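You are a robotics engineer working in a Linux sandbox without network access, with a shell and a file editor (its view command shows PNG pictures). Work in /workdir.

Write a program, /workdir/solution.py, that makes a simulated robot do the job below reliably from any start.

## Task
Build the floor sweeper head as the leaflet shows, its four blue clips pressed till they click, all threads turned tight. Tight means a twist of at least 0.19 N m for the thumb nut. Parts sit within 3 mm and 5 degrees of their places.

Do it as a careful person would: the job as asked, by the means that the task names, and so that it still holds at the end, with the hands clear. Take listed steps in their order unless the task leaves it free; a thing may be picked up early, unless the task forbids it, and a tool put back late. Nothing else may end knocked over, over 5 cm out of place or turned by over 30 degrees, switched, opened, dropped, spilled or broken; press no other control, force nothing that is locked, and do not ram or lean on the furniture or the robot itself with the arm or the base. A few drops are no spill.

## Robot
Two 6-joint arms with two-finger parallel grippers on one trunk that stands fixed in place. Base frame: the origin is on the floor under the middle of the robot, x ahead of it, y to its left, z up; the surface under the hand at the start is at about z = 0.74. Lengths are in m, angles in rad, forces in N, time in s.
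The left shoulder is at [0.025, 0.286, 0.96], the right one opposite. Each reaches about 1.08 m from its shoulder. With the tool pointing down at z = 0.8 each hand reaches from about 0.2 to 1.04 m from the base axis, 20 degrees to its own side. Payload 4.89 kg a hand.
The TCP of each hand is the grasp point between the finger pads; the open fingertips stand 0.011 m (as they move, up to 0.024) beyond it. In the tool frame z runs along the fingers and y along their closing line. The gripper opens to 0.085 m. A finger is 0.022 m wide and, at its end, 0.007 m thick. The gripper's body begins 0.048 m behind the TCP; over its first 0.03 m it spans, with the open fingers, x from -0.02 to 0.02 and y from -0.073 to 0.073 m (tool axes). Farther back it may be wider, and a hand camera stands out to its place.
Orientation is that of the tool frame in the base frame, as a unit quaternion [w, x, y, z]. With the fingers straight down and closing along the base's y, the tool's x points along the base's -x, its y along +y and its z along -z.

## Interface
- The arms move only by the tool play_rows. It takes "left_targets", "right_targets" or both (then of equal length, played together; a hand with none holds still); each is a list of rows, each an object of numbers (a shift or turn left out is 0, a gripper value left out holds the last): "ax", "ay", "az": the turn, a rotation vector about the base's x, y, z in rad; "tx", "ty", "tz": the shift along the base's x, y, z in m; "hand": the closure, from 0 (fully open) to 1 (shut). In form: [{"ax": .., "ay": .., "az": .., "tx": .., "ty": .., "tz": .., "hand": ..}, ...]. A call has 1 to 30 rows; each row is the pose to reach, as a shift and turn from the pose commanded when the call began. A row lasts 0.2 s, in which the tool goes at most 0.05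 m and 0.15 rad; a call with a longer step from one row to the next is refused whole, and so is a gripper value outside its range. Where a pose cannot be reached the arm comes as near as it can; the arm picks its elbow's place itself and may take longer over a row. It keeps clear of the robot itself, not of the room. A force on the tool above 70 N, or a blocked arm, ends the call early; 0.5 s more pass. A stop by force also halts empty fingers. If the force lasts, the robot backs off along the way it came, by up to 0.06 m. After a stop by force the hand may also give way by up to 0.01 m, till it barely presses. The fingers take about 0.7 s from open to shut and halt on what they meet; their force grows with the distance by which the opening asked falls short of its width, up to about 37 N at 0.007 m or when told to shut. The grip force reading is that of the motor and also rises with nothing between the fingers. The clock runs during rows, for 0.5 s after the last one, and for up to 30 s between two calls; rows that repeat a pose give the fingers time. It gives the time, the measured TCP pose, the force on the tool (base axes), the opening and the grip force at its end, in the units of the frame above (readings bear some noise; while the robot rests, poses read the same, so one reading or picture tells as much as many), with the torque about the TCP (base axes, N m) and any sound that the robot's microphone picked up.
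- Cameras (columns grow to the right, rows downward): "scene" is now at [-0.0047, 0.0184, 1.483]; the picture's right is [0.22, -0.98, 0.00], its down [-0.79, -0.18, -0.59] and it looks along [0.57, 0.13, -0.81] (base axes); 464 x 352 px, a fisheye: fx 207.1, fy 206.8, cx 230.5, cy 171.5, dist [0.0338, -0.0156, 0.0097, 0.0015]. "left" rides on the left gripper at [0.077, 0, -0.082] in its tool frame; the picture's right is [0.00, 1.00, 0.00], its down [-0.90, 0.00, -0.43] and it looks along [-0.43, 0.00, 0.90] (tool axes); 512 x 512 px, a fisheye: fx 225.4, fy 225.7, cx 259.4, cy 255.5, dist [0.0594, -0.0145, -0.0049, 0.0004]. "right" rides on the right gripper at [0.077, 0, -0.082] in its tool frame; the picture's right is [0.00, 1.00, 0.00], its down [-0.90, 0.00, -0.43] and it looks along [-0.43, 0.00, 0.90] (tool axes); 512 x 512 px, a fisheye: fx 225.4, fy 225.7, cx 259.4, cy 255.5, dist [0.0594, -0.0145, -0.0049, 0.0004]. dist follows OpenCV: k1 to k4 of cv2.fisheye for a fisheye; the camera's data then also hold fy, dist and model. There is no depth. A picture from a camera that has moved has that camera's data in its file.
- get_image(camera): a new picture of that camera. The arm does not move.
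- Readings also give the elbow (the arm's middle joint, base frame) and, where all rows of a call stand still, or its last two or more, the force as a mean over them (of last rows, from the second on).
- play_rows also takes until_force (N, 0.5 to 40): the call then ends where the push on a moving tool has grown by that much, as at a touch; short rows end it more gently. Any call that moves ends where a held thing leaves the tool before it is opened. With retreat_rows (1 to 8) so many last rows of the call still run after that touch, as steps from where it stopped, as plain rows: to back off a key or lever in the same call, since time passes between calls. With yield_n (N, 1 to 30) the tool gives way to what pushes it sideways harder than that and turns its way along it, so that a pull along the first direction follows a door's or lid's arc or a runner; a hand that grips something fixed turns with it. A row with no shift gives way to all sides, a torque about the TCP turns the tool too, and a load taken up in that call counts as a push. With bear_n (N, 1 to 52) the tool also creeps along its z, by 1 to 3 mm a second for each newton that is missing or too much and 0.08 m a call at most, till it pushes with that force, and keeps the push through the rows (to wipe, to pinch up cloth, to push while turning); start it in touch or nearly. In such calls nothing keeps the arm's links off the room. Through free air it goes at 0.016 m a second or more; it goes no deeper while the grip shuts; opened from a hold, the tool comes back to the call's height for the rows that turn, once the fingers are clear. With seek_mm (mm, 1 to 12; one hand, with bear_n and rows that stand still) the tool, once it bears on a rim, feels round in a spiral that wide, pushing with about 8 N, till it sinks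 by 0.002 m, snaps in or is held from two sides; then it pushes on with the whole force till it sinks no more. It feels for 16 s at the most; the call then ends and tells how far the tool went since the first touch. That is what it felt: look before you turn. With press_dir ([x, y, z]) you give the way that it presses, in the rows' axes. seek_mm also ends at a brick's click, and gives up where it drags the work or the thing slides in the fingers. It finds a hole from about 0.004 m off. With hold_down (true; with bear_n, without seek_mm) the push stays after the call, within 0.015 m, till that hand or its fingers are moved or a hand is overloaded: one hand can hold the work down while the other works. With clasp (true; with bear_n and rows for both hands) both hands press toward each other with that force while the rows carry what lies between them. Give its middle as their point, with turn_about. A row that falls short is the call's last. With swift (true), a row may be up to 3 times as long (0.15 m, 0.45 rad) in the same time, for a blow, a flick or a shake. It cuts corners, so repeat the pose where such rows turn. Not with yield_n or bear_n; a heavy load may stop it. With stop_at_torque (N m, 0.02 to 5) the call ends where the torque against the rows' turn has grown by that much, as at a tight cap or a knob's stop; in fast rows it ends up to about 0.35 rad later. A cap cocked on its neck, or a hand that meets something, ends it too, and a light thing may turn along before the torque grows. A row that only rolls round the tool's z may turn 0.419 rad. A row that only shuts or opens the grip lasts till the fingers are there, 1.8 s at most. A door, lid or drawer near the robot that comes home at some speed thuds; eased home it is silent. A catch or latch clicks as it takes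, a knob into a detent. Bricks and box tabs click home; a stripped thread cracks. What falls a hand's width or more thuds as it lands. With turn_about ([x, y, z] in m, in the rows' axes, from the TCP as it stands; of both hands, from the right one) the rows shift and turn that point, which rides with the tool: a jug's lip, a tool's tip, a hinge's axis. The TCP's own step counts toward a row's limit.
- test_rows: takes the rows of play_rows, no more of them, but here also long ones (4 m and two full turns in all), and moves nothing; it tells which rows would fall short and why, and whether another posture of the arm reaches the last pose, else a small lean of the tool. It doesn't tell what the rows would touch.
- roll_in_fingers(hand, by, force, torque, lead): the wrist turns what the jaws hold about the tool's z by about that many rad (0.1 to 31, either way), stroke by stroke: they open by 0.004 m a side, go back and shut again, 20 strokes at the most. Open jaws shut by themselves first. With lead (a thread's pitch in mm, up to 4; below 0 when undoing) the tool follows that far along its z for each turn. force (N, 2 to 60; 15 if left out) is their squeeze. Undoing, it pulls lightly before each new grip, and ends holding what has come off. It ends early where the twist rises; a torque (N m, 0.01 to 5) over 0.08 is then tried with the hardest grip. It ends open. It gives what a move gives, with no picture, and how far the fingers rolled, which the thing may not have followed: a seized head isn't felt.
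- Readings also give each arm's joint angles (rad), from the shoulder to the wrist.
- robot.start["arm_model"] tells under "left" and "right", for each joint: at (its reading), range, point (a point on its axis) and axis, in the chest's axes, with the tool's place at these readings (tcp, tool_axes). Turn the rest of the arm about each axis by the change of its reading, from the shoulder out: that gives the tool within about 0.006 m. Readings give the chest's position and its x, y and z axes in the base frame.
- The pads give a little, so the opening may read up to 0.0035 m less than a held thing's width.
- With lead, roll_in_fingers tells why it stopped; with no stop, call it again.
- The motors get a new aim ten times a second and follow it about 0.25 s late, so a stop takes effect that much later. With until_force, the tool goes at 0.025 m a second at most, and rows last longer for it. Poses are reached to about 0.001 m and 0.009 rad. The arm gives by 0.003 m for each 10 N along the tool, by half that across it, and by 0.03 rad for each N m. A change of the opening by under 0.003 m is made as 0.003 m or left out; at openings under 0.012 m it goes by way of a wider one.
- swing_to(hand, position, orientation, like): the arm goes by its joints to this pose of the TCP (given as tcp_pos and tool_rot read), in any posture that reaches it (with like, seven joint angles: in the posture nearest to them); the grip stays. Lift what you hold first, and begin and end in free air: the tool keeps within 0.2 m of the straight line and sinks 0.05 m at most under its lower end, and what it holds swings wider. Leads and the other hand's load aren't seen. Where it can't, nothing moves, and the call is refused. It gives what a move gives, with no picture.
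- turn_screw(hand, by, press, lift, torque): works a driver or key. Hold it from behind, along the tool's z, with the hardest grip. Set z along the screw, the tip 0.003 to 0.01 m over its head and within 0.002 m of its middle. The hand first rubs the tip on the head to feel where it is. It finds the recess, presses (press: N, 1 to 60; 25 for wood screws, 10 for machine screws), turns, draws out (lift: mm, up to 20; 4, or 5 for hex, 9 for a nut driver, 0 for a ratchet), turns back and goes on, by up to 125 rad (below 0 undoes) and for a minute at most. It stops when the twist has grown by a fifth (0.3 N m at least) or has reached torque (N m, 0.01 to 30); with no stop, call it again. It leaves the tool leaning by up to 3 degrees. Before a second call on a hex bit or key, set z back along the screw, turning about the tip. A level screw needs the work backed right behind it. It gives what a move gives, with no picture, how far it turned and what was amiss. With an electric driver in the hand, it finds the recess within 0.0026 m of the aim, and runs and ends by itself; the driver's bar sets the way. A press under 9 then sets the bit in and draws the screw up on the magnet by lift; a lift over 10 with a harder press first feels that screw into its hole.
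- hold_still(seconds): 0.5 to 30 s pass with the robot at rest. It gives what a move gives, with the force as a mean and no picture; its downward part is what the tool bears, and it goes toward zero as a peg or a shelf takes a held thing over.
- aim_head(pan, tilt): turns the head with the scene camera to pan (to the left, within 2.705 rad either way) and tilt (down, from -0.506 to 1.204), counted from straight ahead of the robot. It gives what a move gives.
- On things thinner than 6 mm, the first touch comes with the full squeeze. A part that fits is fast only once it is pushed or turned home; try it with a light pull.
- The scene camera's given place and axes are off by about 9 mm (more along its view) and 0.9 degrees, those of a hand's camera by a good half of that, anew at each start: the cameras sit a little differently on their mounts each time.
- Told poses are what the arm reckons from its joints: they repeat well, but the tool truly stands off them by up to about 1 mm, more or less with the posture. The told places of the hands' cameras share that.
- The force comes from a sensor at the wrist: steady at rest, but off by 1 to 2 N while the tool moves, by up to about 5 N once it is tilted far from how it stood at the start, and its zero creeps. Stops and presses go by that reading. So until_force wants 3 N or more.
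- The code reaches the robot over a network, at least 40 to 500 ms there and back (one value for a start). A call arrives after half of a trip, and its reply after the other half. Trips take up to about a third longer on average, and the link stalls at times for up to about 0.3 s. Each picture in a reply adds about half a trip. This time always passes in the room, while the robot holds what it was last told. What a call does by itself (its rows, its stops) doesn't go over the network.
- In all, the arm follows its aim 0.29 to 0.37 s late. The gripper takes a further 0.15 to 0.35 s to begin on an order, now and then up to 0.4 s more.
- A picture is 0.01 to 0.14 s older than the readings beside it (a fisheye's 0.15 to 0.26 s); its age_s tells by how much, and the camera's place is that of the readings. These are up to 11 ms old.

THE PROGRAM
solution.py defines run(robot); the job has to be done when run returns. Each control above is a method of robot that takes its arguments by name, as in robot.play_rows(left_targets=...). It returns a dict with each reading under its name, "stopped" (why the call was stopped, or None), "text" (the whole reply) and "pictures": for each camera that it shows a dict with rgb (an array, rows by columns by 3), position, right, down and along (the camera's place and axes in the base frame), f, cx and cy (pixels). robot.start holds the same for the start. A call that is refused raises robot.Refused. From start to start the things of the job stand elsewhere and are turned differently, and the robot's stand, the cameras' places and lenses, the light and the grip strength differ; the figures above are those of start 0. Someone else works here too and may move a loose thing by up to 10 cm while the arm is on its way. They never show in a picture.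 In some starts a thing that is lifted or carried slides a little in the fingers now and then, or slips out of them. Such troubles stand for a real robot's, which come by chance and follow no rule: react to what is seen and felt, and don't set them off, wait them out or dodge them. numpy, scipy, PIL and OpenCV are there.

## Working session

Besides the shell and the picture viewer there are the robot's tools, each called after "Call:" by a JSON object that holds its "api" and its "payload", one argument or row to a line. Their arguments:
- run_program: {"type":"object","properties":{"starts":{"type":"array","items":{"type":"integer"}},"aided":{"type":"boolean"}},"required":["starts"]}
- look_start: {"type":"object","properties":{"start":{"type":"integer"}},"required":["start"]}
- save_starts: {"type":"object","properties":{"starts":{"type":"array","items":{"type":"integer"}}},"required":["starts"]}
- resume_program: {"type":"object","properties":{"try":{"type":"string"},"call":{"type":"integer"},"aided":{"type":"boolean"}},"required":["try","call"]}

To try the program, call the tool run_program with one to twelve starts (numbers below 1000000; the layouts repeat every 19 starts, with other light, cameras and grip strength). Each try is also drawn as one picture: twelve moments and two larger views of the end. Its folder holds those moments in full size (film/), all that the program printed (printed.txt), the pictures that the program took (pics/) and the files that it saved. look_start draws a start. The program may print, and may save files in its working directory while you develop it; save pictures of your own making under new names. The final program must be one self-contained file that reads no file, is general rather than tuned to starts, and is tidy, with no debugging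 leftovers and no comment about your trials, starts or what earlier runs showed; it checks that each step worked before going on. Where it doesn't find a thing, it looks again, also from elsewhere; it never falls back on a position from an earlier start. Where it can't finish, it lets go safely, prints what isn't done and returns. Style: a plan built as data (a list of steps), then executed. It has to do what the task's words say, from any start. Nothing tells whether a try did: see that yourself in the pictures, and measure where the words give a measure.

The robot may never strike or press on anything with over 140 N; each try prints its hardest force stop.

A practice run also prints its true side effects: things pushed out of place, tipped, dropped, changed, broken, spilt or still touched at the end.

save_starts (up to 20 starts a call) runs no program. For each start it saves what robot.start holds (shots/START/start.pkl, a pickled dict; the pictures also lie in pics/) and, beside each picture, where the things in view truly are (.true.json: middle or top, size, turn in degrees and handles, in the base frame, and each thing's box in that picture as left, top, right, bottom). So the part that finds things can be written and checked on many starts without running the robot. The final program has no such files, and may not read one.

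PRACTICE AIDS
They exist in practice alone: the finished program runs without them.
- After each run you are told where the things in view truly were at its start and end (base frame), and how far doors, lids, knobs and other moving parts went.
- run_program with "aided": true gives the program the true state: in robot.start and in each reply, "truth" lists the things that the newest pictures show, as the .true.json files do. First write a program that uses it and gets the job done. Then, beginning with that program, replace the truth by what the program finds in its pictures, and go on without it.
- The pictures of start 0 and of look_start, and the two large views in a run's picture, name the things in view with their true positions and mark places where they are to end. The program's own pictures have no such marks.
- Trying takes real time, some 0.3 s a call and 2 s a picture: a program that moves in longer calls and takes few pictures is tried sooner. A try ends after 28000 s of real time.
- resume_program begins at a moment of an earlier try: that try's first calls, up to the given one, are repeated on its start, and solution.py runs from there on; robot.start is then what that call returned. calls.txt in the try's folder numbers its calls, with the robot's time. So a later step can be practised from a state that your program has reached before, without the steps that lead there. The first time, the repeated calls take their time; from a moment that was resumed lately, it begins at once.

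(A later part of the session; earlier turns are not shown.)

```bash
cd /workdir && ls && wc -l src/* && grep -n "def \|^class " src/55_find.py src/50_chassis.py
```

```text
__pycache__
bak
bak.sh
build.sh
col.py
dev.json
exp1.py
exp2.py
exp3.py
explib.py
inhand.py
keep.py
log.sh
m1.py
m2.py
m3.py
m4.py
meas.py
pics
prep.py
py
runs
shots
slides.py
solution.py
src
start0
sub.py
synth.py
t_find.py
t_kin.py
t_low.py
t_low2.py
t_nut.py
t_plan.py
t_rest.py
tmp
tools.py
trace.txt
v1.py
v2.py
v3.py
v4.py
v5.py
v6.py
v7.py
v8.py
v9.py
vw.py
   195 src/10_geom.py
   106 src/20_models.py
    81 src/25_gripper.py
   175 src/30_view.py
   176 src/40_arm.py
    90 src/50_chassis.py
   336 src/55_find.py
   365 src/60_plan.py
    35 src/65_steps.py
   468 src/70_job.py
    16 src/90_run.py
   136 src/95_dev.py
  2179 total
src/55_find.py:9:def table_white(views, chassis):
src/55_find.py:17:def resting(kind, rest):
src/55_find.py:23:def squared(shape, T):
src/55_find.py:35:def probes(kind):
src/55_find.py:44:def placements(kind, grid, filled, cell, levels):
src/55_find.py:69:def distinct(shape, poses, apart, most):
src/55_find.py:78:class Outline:
src/55_find.py:81:    def __init__(self, view, own, possible, depth):
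src/55_find.py:87:    def pulls(self, points):
src/55_find.py:99:def fit_outlines(outlines, shape, T):
src/55_find.py:112:def opening_clue(views, T):
src/55_find.py:130:def fit_part(views, kind, guesses, others, prior):
src/55_find.py:136:    def best(starts, reaches=(5, 4, 3, 2, 1.5, 1.5)):
src/55_find.py:157:def fit_held(view, thing, tool):
src/55_find.py:177:class Search:
src/55_find.py:180:    def __init__(self, views, bench, *without):
src/55_find.py:189:    def backdrop(self, view):
src/55_find.py:199:    def add(self, thing):
src/55_find.py:207:    def votes(self, kind, i):
src/55_find.py:212:    def filled(self, kind, voxels):
src/55_find.py:224:    def match(self, kind, poses):
src/55_find.py:229:    def voxels(self, x, y, z, cell):
src/55_find.py:233:    def best_views(self, shape, T):
src/55_find.py:239:    def patches(self, kind, x, y, top):
src/55_find.py:250:    def fit_from(self, kind, guesses, prior):
src/55_find.py:254:    def lying_flat(self, kind, x, y):
src/55_find.py:272:    def lying_anyhow(self, kind, x, y):
src/55_find.py:289:    def outline(self, kind, i, cloud):
src/55_find.py:296:    def likely(self, kind, fits):
src/55_find.py:308:    def sightings(self, kind, x, y, anyhow):
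src/55_find.py:316:    def find(self, kind, number, x, y, anyhow=False):
src/55_find.py:328:    def around(self, kind, spot, reach, guess=None):
src/50_chassis.py:8:def level_grid(x, y, z, cell):
src/50_chassis.py:14:def chassis_guesses(view):
src/50_chassis.py:34:def fit_chassis(view, T):
src/50_chassis.py:41:def solve_mount(views, fits, chassis):
src/50_chassis.py:48:    def misfit(x):
src/50_chassis.py:57:def find_chassis(view):
src/50_chassis.py:61:def fit_shifted(views, shape, T, others):
src/50_chassis.py:69:def find_leaflet(views, board):
src/50_chassis.py:79:def calibration(views):
```

```bash
cd /workdir && cat src/50_chassis.py
```

```text
# ---------------------------------------------------------------- finding the chassis, calibrating the cameras

BENCH_Z = 0.75


def level_grid(x, y, z, cell):
    """Points of a level grid, indexed by x and then y."""
    xs, ys = np.meshgrid(np.arange(*x, cell), np.arange(*y, cell), indexing="ij")
    return np.stack([xs, ys, np.full_like(xs, z)], -1)


def chassis_guesses(view):
    """Poses at which a dark plate with two light windows shows in the view, the likeliest first."""
    cell = 3 * MM
    grid = level_grid((0.2, 1.1), (-0.6, 0.7), BENCH_Z + 6 * MM, cell)
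    pixels = view.project(grid)
    seen = view.sample(view.open_area, pixels)
    light = np.log(view.sample(view.rgb, pixels)[..., 0] + 10)
    light = np.clip(light - np.median(light[seen > 0]), -0.7, 0) + 0.3
    patch = level_grid((-0.15, 0.15 + cell / 2), (-0.15, 0.15 + cell / 2), 2 * MM, cell)
    guesses = []
    for yaw in np.arange(-88, 92, 4) * DEG:
        local = place(pose(turn=-yaw * Z), patch.reshape(-1, 3))
        inside, around = PLATE.distance(local) < 0, np.abs(local[:, :2]).max(1) < 0.115
        template = (around & ~inside) / np.sum(around & ~inside) - inside / inside.sum()
        score = cv2.filter2D(light * seen, -1, template.reshape(patch.shape[:2]), borderType=cv2.BORDER_CONSTANT)
        x, y, _ = grid[np.unravel_index(score.argmax(), score.shape)]
        guesses.append((score.max(), pose((x, y, BENCH_Z), yaw * Z)))
    return [T for _, T in sorted(guesses, key=lambda guess: -guess[0])[:3]]


def fit_chassis(view, T):
    """Fits the bare chassis in one view, from up to about a centimetre off."""
    prior = firmness(0.01, 0.015)
    rough = fit_edges([view], PLATE, T, prior, reaches=(14, 12, 9, 6, 4, 3))
    return fit_edges([view], CHASSIS, rough.pose, prior, reaches=(3, 2, 1.5, 1.5), anchor=T)


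def solve_mount(views, fits, chassis):
    """The camera's true pose on its told one, and the chassis's pose, that agree best with fits in several views."""
    seen = [inverse(view.pose) @ fit.pose for view, fit in zip(views, fits)]
    arm_error = np.linalg.inv(firmness(0.4 * MM, 0.07 * DEG))
    scales = [np.linalg.cholesky(np.linalg.inv(4 * np.linalg.inv(fit.information) + arm_error)).T for fit in fits]
    level = pose((*chassis[:2, 3], BENCH_Z), heading(chassis) * Z)

    def misfit(x):
        mount, T = pose(x[:3], x[3:6]), nudged(level, x[6:])
        each = [scale @ between(T, view.told @ mount @ S) for view, S, scale in zip(views, seen, scales)]
        return np.concatenate(each + [x[:3] / (8 * MM), x[3:6] / DEG, x[8:11] / (MM, 0.02 * DEG, 0.02 * DEG)])

    x = least_squares(misfit, np.zeros(12), loss="soft_l1", x_scale=0.001).x
    return pose(x[:3], x[3:6]), nudged(level, x[6:])


def find_chassis(view):
    return max((fit_chassis(view, T) for T in chassis_guesses(view)), key=lambda fit: fit.support)


def fit_shifted(views, shape, T, others):
    """The best fit of the chassis, or of its cover, that may have been pushed up to about a centimetre from T."""
    prior = firmness((5 * MM, 5 * MM, 2 * MM), (0.5 * DEG, 0.5 * DEG, 3 * DEG))
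    steps = itertools.product((-5 * MM, 0, 5 * MM), (-5 * MM, 0, 5 * MM), [0], [0], [0], (-3 * DEG, 0, 3 * DEG))
    return max((fit_edges(views, shape, nudged(T, np.array(step)), prior, others) for step in steps),
               key=lambda fit: fit.support)


def find_leaflet(views, board):
    """The best fit of the leaflet, which stands on the table behind the board."""
    foot = board @ pose((0.24, 0, TABLE_Z))
    views = [view for view in views if norm(view.eye - foot[:3, 3]) < 0.45]
    prior = firmness((8 * MM, 10 * MM, 0.3 * MM), (0.05 * DEG, 0.05 * DEG, 2 * DEG))
    starts = [foot @ pose(Y * y * MM, Z * yaw * DEG) for y in range(-120, 121, 15) for yaw in (-3, 0, 3)]
    rough = max((fit_edges(views, SHEET, T, prior, (), (8, 5, 3)) for T in starts), key=lambda fit: fit.evidence)
    return fit_edges(views, SHEET, rough.pose, prior, (), (3, 2, 1.5))


def calibration(views):
    """The camera's mount, the chassis's pose and the support in the median view, from several views of it."""
    fits = [find_chassis(views[0])]
    mount, chassis = solve_mount(views[:1], fits, fits[0].pose)
    for _ in range(2):
        for view in views:
            view.pose = view.told @ mount
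        fits = [fit_chassis(view, chassis) for view in views]
        bar = 0.75 * max(fit.support for fit in fits)
        good = [(view, fit) for view, fit in zip(views, fits) if fit.support >= bar]
        mount, chassis = solve_mount(*zip(*good), chassis)
    return mount, chassis, np.median([fit.support for fit in fits])
```

```bash
cd /workdir && cat src/70_job.py
```

```text
# ---------------------------------------------------------------- getting about, and looking round

class Scout:
    """The two arms over the bench: how they travel and what they see there."""

    def __init__(self, robot):
        readings = dict(robot.start)
        self.arms = left, right = [Arm(robot, readings, name) for name in ("left", "right")]
        left.partner, right.partner = right, left
        self.bench = None
        self.shifts = itertools.cycle((0.04, -0.03, 0.0))

    def above(self, arm, T, gap=None):
        """The tool pose T, raised till the hand and what it holds are clear of everything on the bench."""
        free = self.bench.free_height if self.bench else BENCH_Z + 0.12
        bottom = min(lowest(arm.solids(T, gap)), T[2, 3] - (arm.grasp.droop if arm.held else 0.0))
        return shifted(T, Z * max(0.0, free - bottom))

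    def travel(self, arm, T, gap=None):
        """Takes the hand to T over everything on the bench, and round the leaflet and the other hand."""
        obstacles = arm.partner.solids(arm.partner.pose) + ([self.bench.leaflet] if self.bench else [])
        least = 0.6 * min(clearance(arm.solids(P), obstacles) for P in (arm.aim, T)) - MM
        raised = functools.partial(self.above, arm)
        pulls = (-0.08 * X, 0.12 * arm.side * Y, -0.16 * X, 0.1 * Z)
        detours = [[shifted(raised(P), pull) for P in (arm.aim, T)] for pull in pulls]
        for stops in [[], *detours, [upright_tool((0.5, 0.25 * arm.side, 1.05))]]:
            legs = [arm.route(A, B, raised) for A, B in itertools.pairwise([arm.aim, *stops, T])]
            if all(legs) and all(clearance(arm.solids(P), obstacles) >= least for leg in legs for P in leg):
                return arm.follow(sum(legs, []), gap)
        raise Trouble(f"there is no free way for the {arm.name} hand")

    def park(self, arm):
        spot = upright_tool((0.42, 0.5 * arm.side, 1.0))
        if norm(arm.aim[:3, 3] - spot[:3, 3]) > 0.02:
            self.travel(arm, spot)

    def go(self, arm, T, gap=None):
        self.park(arm.partner)
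        self.travel(arm, T, gap)

    def lookout(self, arm, point, yaws, rise=0.0):
        """A tool pose over the point, at the first of these yaws that the arm can take, or as near as it can get."""
        toward = unit((arm.base - point) * (1, 1, 0))
        for back, yaw in itertools.product(np.arange(0, 0.4, 0.02), yaws):
            T = shifted(self.above(arm, upright_tool(point + back * toward, yaw), FULL_GAP), Z * rise)
            if arm.reaches(T) and clearance(arm.solids(T, FULL_GAP), [self.bench.leaflet]) > 10 * MM:
                return T
        raise Trouble(f"the {arm.name} hand cannot look there")

    def view_from(self, arm, T):
        self.go(arm, T, FULL_GAP)
        return arm.look()

    def views_of(self, arm, point, yaw):
        """Pictures of a place from two sides, the last with the tool over it at this yaw."""
        aside = np.copysign(80 * DEG, -np.sin(yaw))
        choices = ((yaw + aside, yaw - aside), (yaw, 0.0))
        return [self.view_from(arm, self.lookout(arm, point, yaws)) for yaws in choices]

    def sweep(self, arm, shift=0.0):
        """Pictures of the arm's half of the table."""
        board = self.bench.board
        spots = ((0.16, 0.06), (0.16, 0.24), (0.14, 0.42), (0.02, 0.44), (0.02, 0.28), (0.02, 0.14))
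        points = [place(board, (x - 2 * max(shift, 0), (y + shift) * arm.side, 0)) for x, y in spots]
        return [self.view_from(arm, self.lookout(arm, point, [heading(board)], 0.06)) for point in points]

    def spot_chassis(self):
        """Roughly where the chassis is."""
        for arm, x, y in zip(itertools.cycle(self.arms), (0.62, 0.66, 0.72, 0.52, 0.6), (0.1, -0.05, 0.2, -0.2, 0.35)):
            fit = find_chassis(self.view_from(arm, upright_tool((x, y, 1.0))))
            if fit.support > 0.3:
                return np.r_[fit.pose[:2, 3], BENCH_Z]
        raise Trouble("the chassis is not to be seen")

    def calibrate(self, arm, centre):
        """Learns from the chassis how the hand's camera sits and tints; gives the chassis's pose."""
        ahead = unit((centre - arm.base) * (1, 1, 0))
        for height in (0.14, 0.17, 0.2):
            spot, bearing = centre - 0.03 * ahead + height * Z, np.arctan2(ahead[1], ahead[0])
            poses = [upright_tool(spot, bearing + yaw * DEG, pitch * DEG)
                     for yaw, pitch in ((0, 0), (-95, 0), (-40, 30), (40, 30), (95, 0))]
            views = [self.view_from(arm, T) for T in poses if arm.reaches(T)]
            mount, chassis, support = calibration(views) if len(views) > 2 else (None, None, 0.0)
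            if support > 0.3:
                arm.mount, arm.white = mount, table_white(views, chassis)
                return chassis
        raise Trouble(f"the {arm.name} camera does not make out the chassis")

    def get_bearings(self):
        """Finds the chassis, calibrates the cameras on it, and finds the loose parts."""
        centre, views = self.spot_chassis(), []
        for arm in self.arms:
            chassis = self.calibrate(arm, centre)
            self.bench = Bench(nudged(chassis, between(chassis, self.bench.board) / 2) if self.bench else chassis)
            views += self.sweep(arm)
        self.survey(views)

    def survey(self, views):
        """Finds all loose parts anew: first those that lie flat, then any that lie on something."""
        bench = self.bench
        KEEP_VIEWS("survey", views, bench)
        bench.loose, bench.inspected = [], None
        leaflet = find_leaflet(views, bench.board)
        TRACE("leaflet", show(inverse(bench.board) @ leaflet.pose), round(leaflet.support, 2))
        if leaflet.support > 0.35:
            bench.leaflet = (STAND, leaflet.pose)
        search = Search(views, bench)
        x, y, _ = bench.board[:3, 3]
        for anyhow, kind in itertools.product((False, True), LARGEST_FIRST):
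            if bench.missing(kind):
                bench.loose += search.find(kind, bench.missing(kind), (x - 0.3, x + 0.33), (y - 0.62, y + 0.62), anyhow)
        TRACE("found", [(t.kind.name.split()[-1], show(t.middle), round(tilt(t.pose) / DEG)) for t in bench.loose])

    def measure(self, views, thing, shift=(1.5 * MM, 1.5 * MM, MM)):
        """Fits a thing that should be where it is thought to be."""
        shape, others = thing.kind.shape, self.bench.solids(thing)[3:]
        fit = fit_edges(views, shape, thing.pose, firmness(shift, 3 * DEG), others, (4, 3, 2, 1.5, 1.5))
        TRACE("measure", thing.kind.name, show(between(thing.pose, fit.pose)), round(fit.support, 2), fit.count)
        KEEP("measure", views[-1], [(thing.kind, fit.pose)])
        return fit

    def stands(self, views, thing, least=0.35):
        """Whether colour and edges show the thing at its pose; None if too little of that place is in sight."""
        coloured, seen, whole = sum(view.tally(thing, self.bench.solids(thing)[3:]) for view in views)
        if seen <= 0.25 * whole:
            return None
        fit = self.measure(views, thing)
        TRACE("   colour", round(coloured / seen, 2), "seen", round(seen / whole, 2))
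        return bool(coloured > 0.4 * seen and fit.support > least and Thing(thing.kind, fit.pose).fills(thing.pose))

    def review(self, arm):
        """Looks the chassis over, and strikes off the fitted parts that have left their seats."""
        bench = self.bench
        bench.reviewed, bench.dropped, bench.inspected = True, set(), None
        views = self.views_of(arm, bench.chassis.middle, -arm.side * 80 * DEG)
        KEEP_VIEWS("review", views, bench)
        self.sight_chassis(views)
        for step in bench.exposed():
            thing = bench.fitted[step]
            if self.stands(views, thing, 0.2) is False:
                print(f"The {step} seems to have left its seat.")
                bench.remove(thing)
                found = Search(views, bench).around(thing.kind, thing.middle, 0.03, thing.pose)
                bench.loose += [found] if found else []

    def look_again(self, step):
        """Takes stock of the whole bench, from other places than the last time; the step may have done itself."""
        views, shift = [], next(self.shifts)
        for arm in self.arms:
            near = self.views_of(arm, self.bench.chassis.middle, -arm.side * 80 * DEG)
            views += near + self.sweep(arm, shift)
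        self.sight_chassis(near)
        self.survey(views)
        seated = Thing(step.kind, self.bench.seat(step))
        if self.bench.missing(step.kind) and not step.finish and self.stands(near, seated):
            self.bench.fit(step, seated)

    def inspect(self, arm, thing, yaw=0.0):
        """Looks at a loose thing closely and corrects its pose; it may have been moved, or be gone."""
        bench, spot = self.bench, thing.middle
        views = self.views_of(arm, spot, yaw)
        KEEP_VIEWS("inspect", views, bench)
        search = Search(views, bench, thing)
        found = search.around(thing.kind, spot, 0.02, thing.pose) or search.around(thing.kind, spot, 0.12)
        if not found:
            KEEP("gone", views[0], [(thing.kind, thing.pose)]); KEEP("gone2", views[1], [(thing.kind, thing.pose)])
            bench.remove(thing)
            raise Trouble(f"a {thing.kind.name} is no longer where it was")
        TRACE("inspect", thing.kind.name, "moved", show(found.middle - spot), "tilt", round(tilt(found.pose) / DEG), *[(l[1], l[4], l[2]) for l in LOG if l[3] is found.pose])
        KEEP("found", views[1], [(thing.kind, found.pose)])
        thing.pose = found.pose
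        bench.inspected = (arm, thing) if norm(found.middle - spot) < 25 * MM else None

    def look_for(self, arm, kind, spot):
        """Looks for a part that has slipped from the fingers near this spot."""
        bench, views = self.bench, self.views_of(arm, spot, 0.0)
        KEEP_VIEWS("lost", views, bench)
        found = Search(views, bench).around(kind, spot, 0.12)
        TRACE("look for", kind.name, "at", show(spot), "found", found and (show(found.middle), round(tilt(found.pose) / DEG), *[(l[1], l[4], l[2]) for l in LOG if l[3] is found.pose]))
        found and KEEP("found", views[1], [(kind, found.pose)])  # DEV
        bench.loose += [found] if found else []

    def sight_chassis(self, views, *others):
        """Corrects the pose of the chassis, which has some play in its stops, by its cover and by what shows of it."""
        bench = self.bench
        prior = firmness((1.5 * MM, 1.5 * MM, 0.4 * MM), (0.1 * DEG, 0.1 * DEG, 0.3 * DEG))
        for landmark in [thing for step, thing in bench.fitted.items() if step.covers] + [bench.chassis]:
            level = shifted(landmark.pose, Z * (bench.board[2, 3] - bench.chassis.pose[2, 3]))
            solids = [thing.solid for thing in bench.things(landmark)] + list(others)
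            fit = fit_edges(views, landmark.kind.shape, landmark.pose, prior, solids, (3, 2, 1.5, 1.5), level)
            if fit.support < 0.3 and len(views) > 1:
                TRACE("   chassis narrow", round(fit.support, 2))
                fit = fit_shifted(views, landmark.kind.shape, landmark.pose, solids)
            TRACE("   chassis" + " by hood" * (landmark is not bench.chassis), show(between(bench.board, fit.pose)), round(fit.support, 2), fit.count)
            if fit.support > 0.3 and fit.count > 50:
                bench.correct(fit.pose @ inverse(landmark.pose) @ bench.chassis.pose)

    def sight(self, arm, exacting=True):
        """Corrects the pose of the held part, and that of the chassis if it is near."""
        view, tool = arm.look(), arm.pose
        fit = fit_held(view, arm.carried, tool)
        TRACE("sight", show(between(arm.held.pose, inverse(tool) @ fit.pose)), round(fit.support, 2), fit.count)
        KEEP("sight", view, [(arm.held.kind, fit.pose)], tool=tool, gap=arm.gap)
        if exacting and arm.grasp.droop and fit.support < 0.25:
            raise Trouble(f"the {arm.held.kind.name} has swung round in the fingers")
        if fit.support > 0.2:
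            arm.held.pose = inverse(tool) @ fit.pose
        if norm(tool[:3, 3] - self.bench.chassis.middle) < 0.17:
            self.sight_chassis([view], arm.carried.solid)


# ---------------------------------------------------------------- doing the job

class Job(Scout):
    """Carries out a plan, step by step."""

    def __init__(self, robot):
        super().__init__(robot)
        self.origin = None  # where the part in hand was taken from

    def pick(self, arm, thing, grasp):
        """Takes hold of the thing; if it may be caught on something, tells whether a light pull frees it."""
        bench, T, self.origin = self.bench, thing.pose @ grasp.tool, thing.pose
        spare = min(grasp.room(thing.pose, bench.solids(thing)[2:]), grasp.own_room + 3 * MM)
        gap = grasp.opening + np.clip(spare - 1.5 * MM, 0, 3.5 * MM) * (1 if grasp.width < 5 * MM else 2)
        up = unit(Z - T[2, 1] * T[:3, 1])
        near = shifted(T, 35 * MM * up)
        bench.doubts.append(T)
        bench.inspected = None
        self.go(arm, self.above(arm, near, gap), gap)
        if up[2] < 0.999 and arm.feel(near) or arm.feel(T) and norm(between(arm.pose, T)[:3]) > 1.5 * MM:
            raise Trouble(f"the fingers met something on the way to a {thing.kind.name}")
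        arm.take(thing, grasp)
        may_catch = grasp.sway or thing in bench.strays() or thing not in bench.loose
        bench.remove(thing)
        if may_catch and arm.feel(near, 6.0):
            return False
        bench.doubts.pop()
        return True

    def let_go(self, arm):
        """Leaves the held part where it is and rises; gives the part."""
        thing = arm.release()
        self.bench.loose.append(thing)
        arm.move(self.above(arm, arm.aim))
        return thing

    def set_down(self, arm, spot):
        self.go(arm, self.above(arm, spot @ inverse(arm.held.pose)))
        self.sight(arm, exacting=False)
        arm.feel(shifted(spot, -6 * MM * Z) @ inverse(arm.held.pose))
        self.let_go(arm)

    def hand_over(self, giver, meeting, grasp):
        taker = giver.partner
        self.go(giver, meeting @ inverse(giver.held.pose))
        self.sight(giver)
        thing = giver.carried
        self.travel(taker, backed(thing.pose @ grasp.tool, 0.1), grasp.opening + 8 * MM)
        taker.move(backed(thing.pose @ grasp.tool, 0.035))
        view = taker.look()
        fit = fit_edges([view], thing.kind.shape, thing.pose, firmness(1.5 * MM, DEG), giver.solids(giver.pose)[:1])
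        TRACE("handover", show(between(thing.pose, fit.pose)), round(fit.support, 2), fit.count)
        KEEP("handover", view, [(thing.kind, fit.pose)])
        if fit.support > 0.3:
            thing.pose = fit.pose
        taker.move(backed(thing.pose @ grasp.tool, 0.025))
        if taker.feel(thing.pose @ grasp.tool):
            raise Trouble(f"the {taker.name} hand met something on the way to the {thing.kind.name}")
        taker.take(thing, grasp)
        giver.release()
        giver.move(backed(giver.aim, 0.1))

    def seat(self, arm, step, yaw):
        """Brings the held part down on its seat."""
        name, goal = step.kind.name, (step.drop + step.proud) * MM
        hover, enough = (step.entry + 4) * MM, goal + min(3.5 * MM, (step.entry * MM - goal) / 2)

        def tool_at(height):
            return self.bench.seat(step, yaw, height) @ inverse(arm.held.pose)

        def too_high():
            TRACE("   height", show(between(self.bench.seat(step, yaw), arm.carried.pose)), arm.readings[arm.name + "_force"])
            return arm.carried.pose[2, 3] > self.bench.seat(step, yaw, enough)[2, 3]

        self.go(arm, self.above(arm, tool_at(hover)))
        self.sight(arm)
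        for _ in range(2):
            if arm.feel(tool_at(hover)):
                raise Trouble(f"the {name} met something above its seat")
            arm.settle()
            self.sight(arm)
            arm.feel(tool_at(hover - MM))
            if not arm.feel(tool_at(goal if step.drop else goal - 3 * MM), 5.0) or not too_high():
                return
            for options in ({}, {"seek_mm": 3}):
                arm.press(9, rows=2, **options)
                if not too_high():
                    return
        raise Trouble(f"the {name} does not go into its seat")

    def confirm(self, arm, thing, step, yaw):
        """Makes sure that the part that has just been let go is where it should be."""
        views = self.views_of(arm, thing.middle, tool_yaw(arm.aim))
        self.sight_chassis(views)
        thing.pose = seat = self.bench.seat(step, yaw, step.proud * MM)
        if not self.stands(views, thing):
            self.inspect(arm, thing, tool_yaw(arm.aim))
            if not thing.fills(seat):
                raise Trouble(f"the {thing.kind.name} does not sit in its place")

    def click(self, arm, step, clip, _):
        """Presses on a clip with the shut fingertips till it snaps."""
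        T = upright_tool(np.r_[clip.middle[:2], highest([clip.solid]) + tip_reach(0.0)], tool_yaw(arm.aim))
        arm.move(self.above(arm, T, 0.0), 0.0)
        arm.move(shifted(T, 8 * MM * Z))
        arm.feel(shifted(T, -4 * MM * Z))
        for force in CLICK_FORCES:
            if "snap" not in arm.sounds:
                arm.press(force)
                TRACE("pressed", force, show(between(T, arm.pose)), arm.sounds)
        arm.move(self.above(arm, arm.aim))
        if "snap" not in arm.sounds:
            raise Trouble("the clip did not click")

    def screw(self, arm, step, nut, axis):
        """Runs a nut down its stud till it is tight; one that binds on the way is taken off again."""
        bench, width, yaw, turned = self.bench, 25.6 * MM, tool_yaw(arm.aim), 0.0

        def reach_for(base):
            T = upright_tool((*axis[:2], base + 3 * MM + tip_reach(width)), yaw)
            self.go(arm, self.above(arm, T), width + 10 * MM)
            if arm.feel(T):
                raise Trouble("the fingers met something on the way to the nut")

        for _ in range(3):
            reach_for(nut.pose[2, 3])
            height = max(0.0, nut.pose[2, 3] - bench.seat(step)[2, 3])
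            rolled, stopped = arm.roll((height + 2 * MM) / LEAD, TIGHT)
            turned += rolled
            TRACE("rolled", round(turned, 1), stopped, show(arm.pose))
            arm.move(self.above(arm, arm.aim))
            nut.pose = shifted(nut.pose, -Z * min(rolled * LEAD, height))
            views = self.views_of(arm, nut.middle, yaw)
            self.sight_chassis(views)
            nut.pose = self.measure(views, nut, (0.5 * MM, 0.5 * MM, 4 * MM)).pose
            if "torque asked for" in stopped:
                if nut.fills(bench.seat(step)):
                    return
                break
        reach_for(nut.pose[2, 3])
        arm.roll(-turned - 3, 2 * TIGHT)
        nut.pose = bench.seat(step, height=step.proud * MM)
        raise Trouble("the nut did not run down tight")

    def finish_fast(self, arm, step, thing):
        """Deals with a gripped part that does not come loose: a clip or nut that is on its seat stays there."""
        fast, seat = self.let_go(arm), self.bench.seat(step)
        fast.pose = thing.pose
        if not step.finish or fast.kind is not step.kind or norm(between(seat, fast.pose)[:2]) > 4 * MM:
            raise Trouble(f"the {fast.kind.name} does not come loose")
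        if step.finish == "screw":
            self.screw(arm, step, fast, fast.middle)
        elif not fast.fills(seat):
            raise Trouble(f"the {fast.kind.name} is stuck askew")
        self.bench.fit(step, fast)

    def advance(self, step):
        """Makes the next move toward the step: a close look, the moving of a part, or the fitting itself."""
        bench = self.bench
        for thing in bench.loose:
            if thing.kind is step.kind and not step.finish and thing.fills(bench.seat(step)):
                return bench.fit(step, thing)
        due = bench.dropped or step.covers and not bench.reviewed
        if due and bench.exposed() and not bench.strays() and not any(map(bench.missing, bench.dropped)):
            return self.review(min(self.arms, key=lambda arm: norm(arm.aim[:3, 3] - bench.chassis.middle)))
        move = next_move(bench, self.arms, step)
        if move is None:
            raise Trouble(f"no {step.kind.name} is to be had")
        arm, thing = move.arm, move.thing
        if bench.inspected != (arm, thing):
            return self.inspect(arm, thing, tool_yaw(thing.pose @ move.grasp.tool))
        TRACE("move", arm.name, thing.kind.name, "cost", round(move.cost, 1), "grasp", move.grasp.width, move.grasp.cost, round(slant(thing.pose @ move.grasp.tool) / DEG), "at", show(thing.pose), "aside" * (move.place is not None), "SNATCH" * bool(move.grasp.sway), "handover" * bool(move.second))
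        if not self.pick(arm, thing, move.grasp):
            return self.finish_fast(arm, step, thing)
        if move.place is not None:
            return self.set_down(arm, move.place)
        if move.second:
            self.hand_over(arm, move.meeting, move.second)
            arm = arm.partner
        arm.sounds = ""
        self.seat(arm, step, move.yaw)
        thing = self.let_go(arm)
        axis = thing.middle
        self.confirm(arm, thing, step, move.yaw)
        if step.finish:
            getattr(self, step.finish)(arm, step, thing, axis)
        bench.fit(step, thing)

    def free_hands(self):
        """Gets both hands empty and clear of the bench; gives what slipped out of them, and about where."""
        lost = []
        for arm in sorted(self.arms, key=lambda arm: bool(arm.held)):
            if arm.held and not arm.spans(arm.grasp):
                thing = arm.release()
                back = (self.origin[:3, 3] - thing.middle) * (1, 1, 0)
                spot = thing.middle + unit(back) * min(norm(back), 0.07)
                lost.append((arm, thing.kind, np.r_[spot[:2], BENCH_Z]))
                self.bench.dropped.add(thing.kind)
            elif not arm.held and arm.gap < FULL_GAP - 5 * MM:
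                arm.release()
            if clearance(arm.solids(arm.pose), arm.partner.solids(arm.partner.pose), 0.05) < 0.05 and not arm.held:
                arm.feel(backed(arm.aim, 0.1), 10.0)
            raised = self.above(arm, arm.aim)
            if raised[2, 3] > arm.aim[2, 3] + MM and arm.feel(raised, 10.0) and arm.held:
                self.let_go(arm)
            arm.settle()
        for arm in self.arms:
            if arm.held:
                spots = (free_place(self.bench, arm, arm.grasp, rest, self.bench.solids()) for rest in arm.grasp.rests)
                self.set_down(arm, next((spot for spot in spots if spot is not None), self.origin))
        return lost

    def recover(self, step, thorough):
        lost = self.free_hands()
        for arm, kind, spot in lost:
            self.look_for(arm, kind, spot)
        if thorough and not lost or any(map(self.bench.missing, {step.kind, *self.bench.dropped})):
            self.look_again(step)

    def withdraw(self):
        """Leaves the bench with empty hands."""
        for action in [self.free_hands] * bool(self.bench) + [functools.partial(self.park, arm) for arm in self.arms]:
            try:
                action()
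            except MISHAPS as trouble:
                print(f"While withdrawing, {trouble}.")

    def prepare(self):
        for tries_left in (2, 1, 0):
            try:
                return self.get_bearings()
            except MISHAPS as trouble:
                if not tries_left:
                    raise
                print(f"While looking round, {trouble}.")

    def carry_out(self, plan):
        """Works at the first step of the plan that is not done, till all are."""
        moves, troubles, shaken = collections.Counter(), collections.Counter(), False
        while step := next((step for step in plan if step not in self.bench.fitted), None):
            if moves[step] == MOST_MOVES or troubles[step] == MOST_TROUBLES:
                raise Trouble(f"the {step} could not be fitted")
            moves[step] += 1
            try:
                if shaken:
                    self.recover(step, troubles[step] % 2 == 0)
                else:
                    CHECKPOINT(self, plan.index(step), moves[step])
                    self.advance(step)
                shaken = False
            except MISHAPS as trouble:
                print(f"{step}: {trouble}.")
                isinstance(trouble, Trouble) or print(__import__("traceback").format_exc())  # DEV
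                troubles[step] += 1
                shaken = True
```

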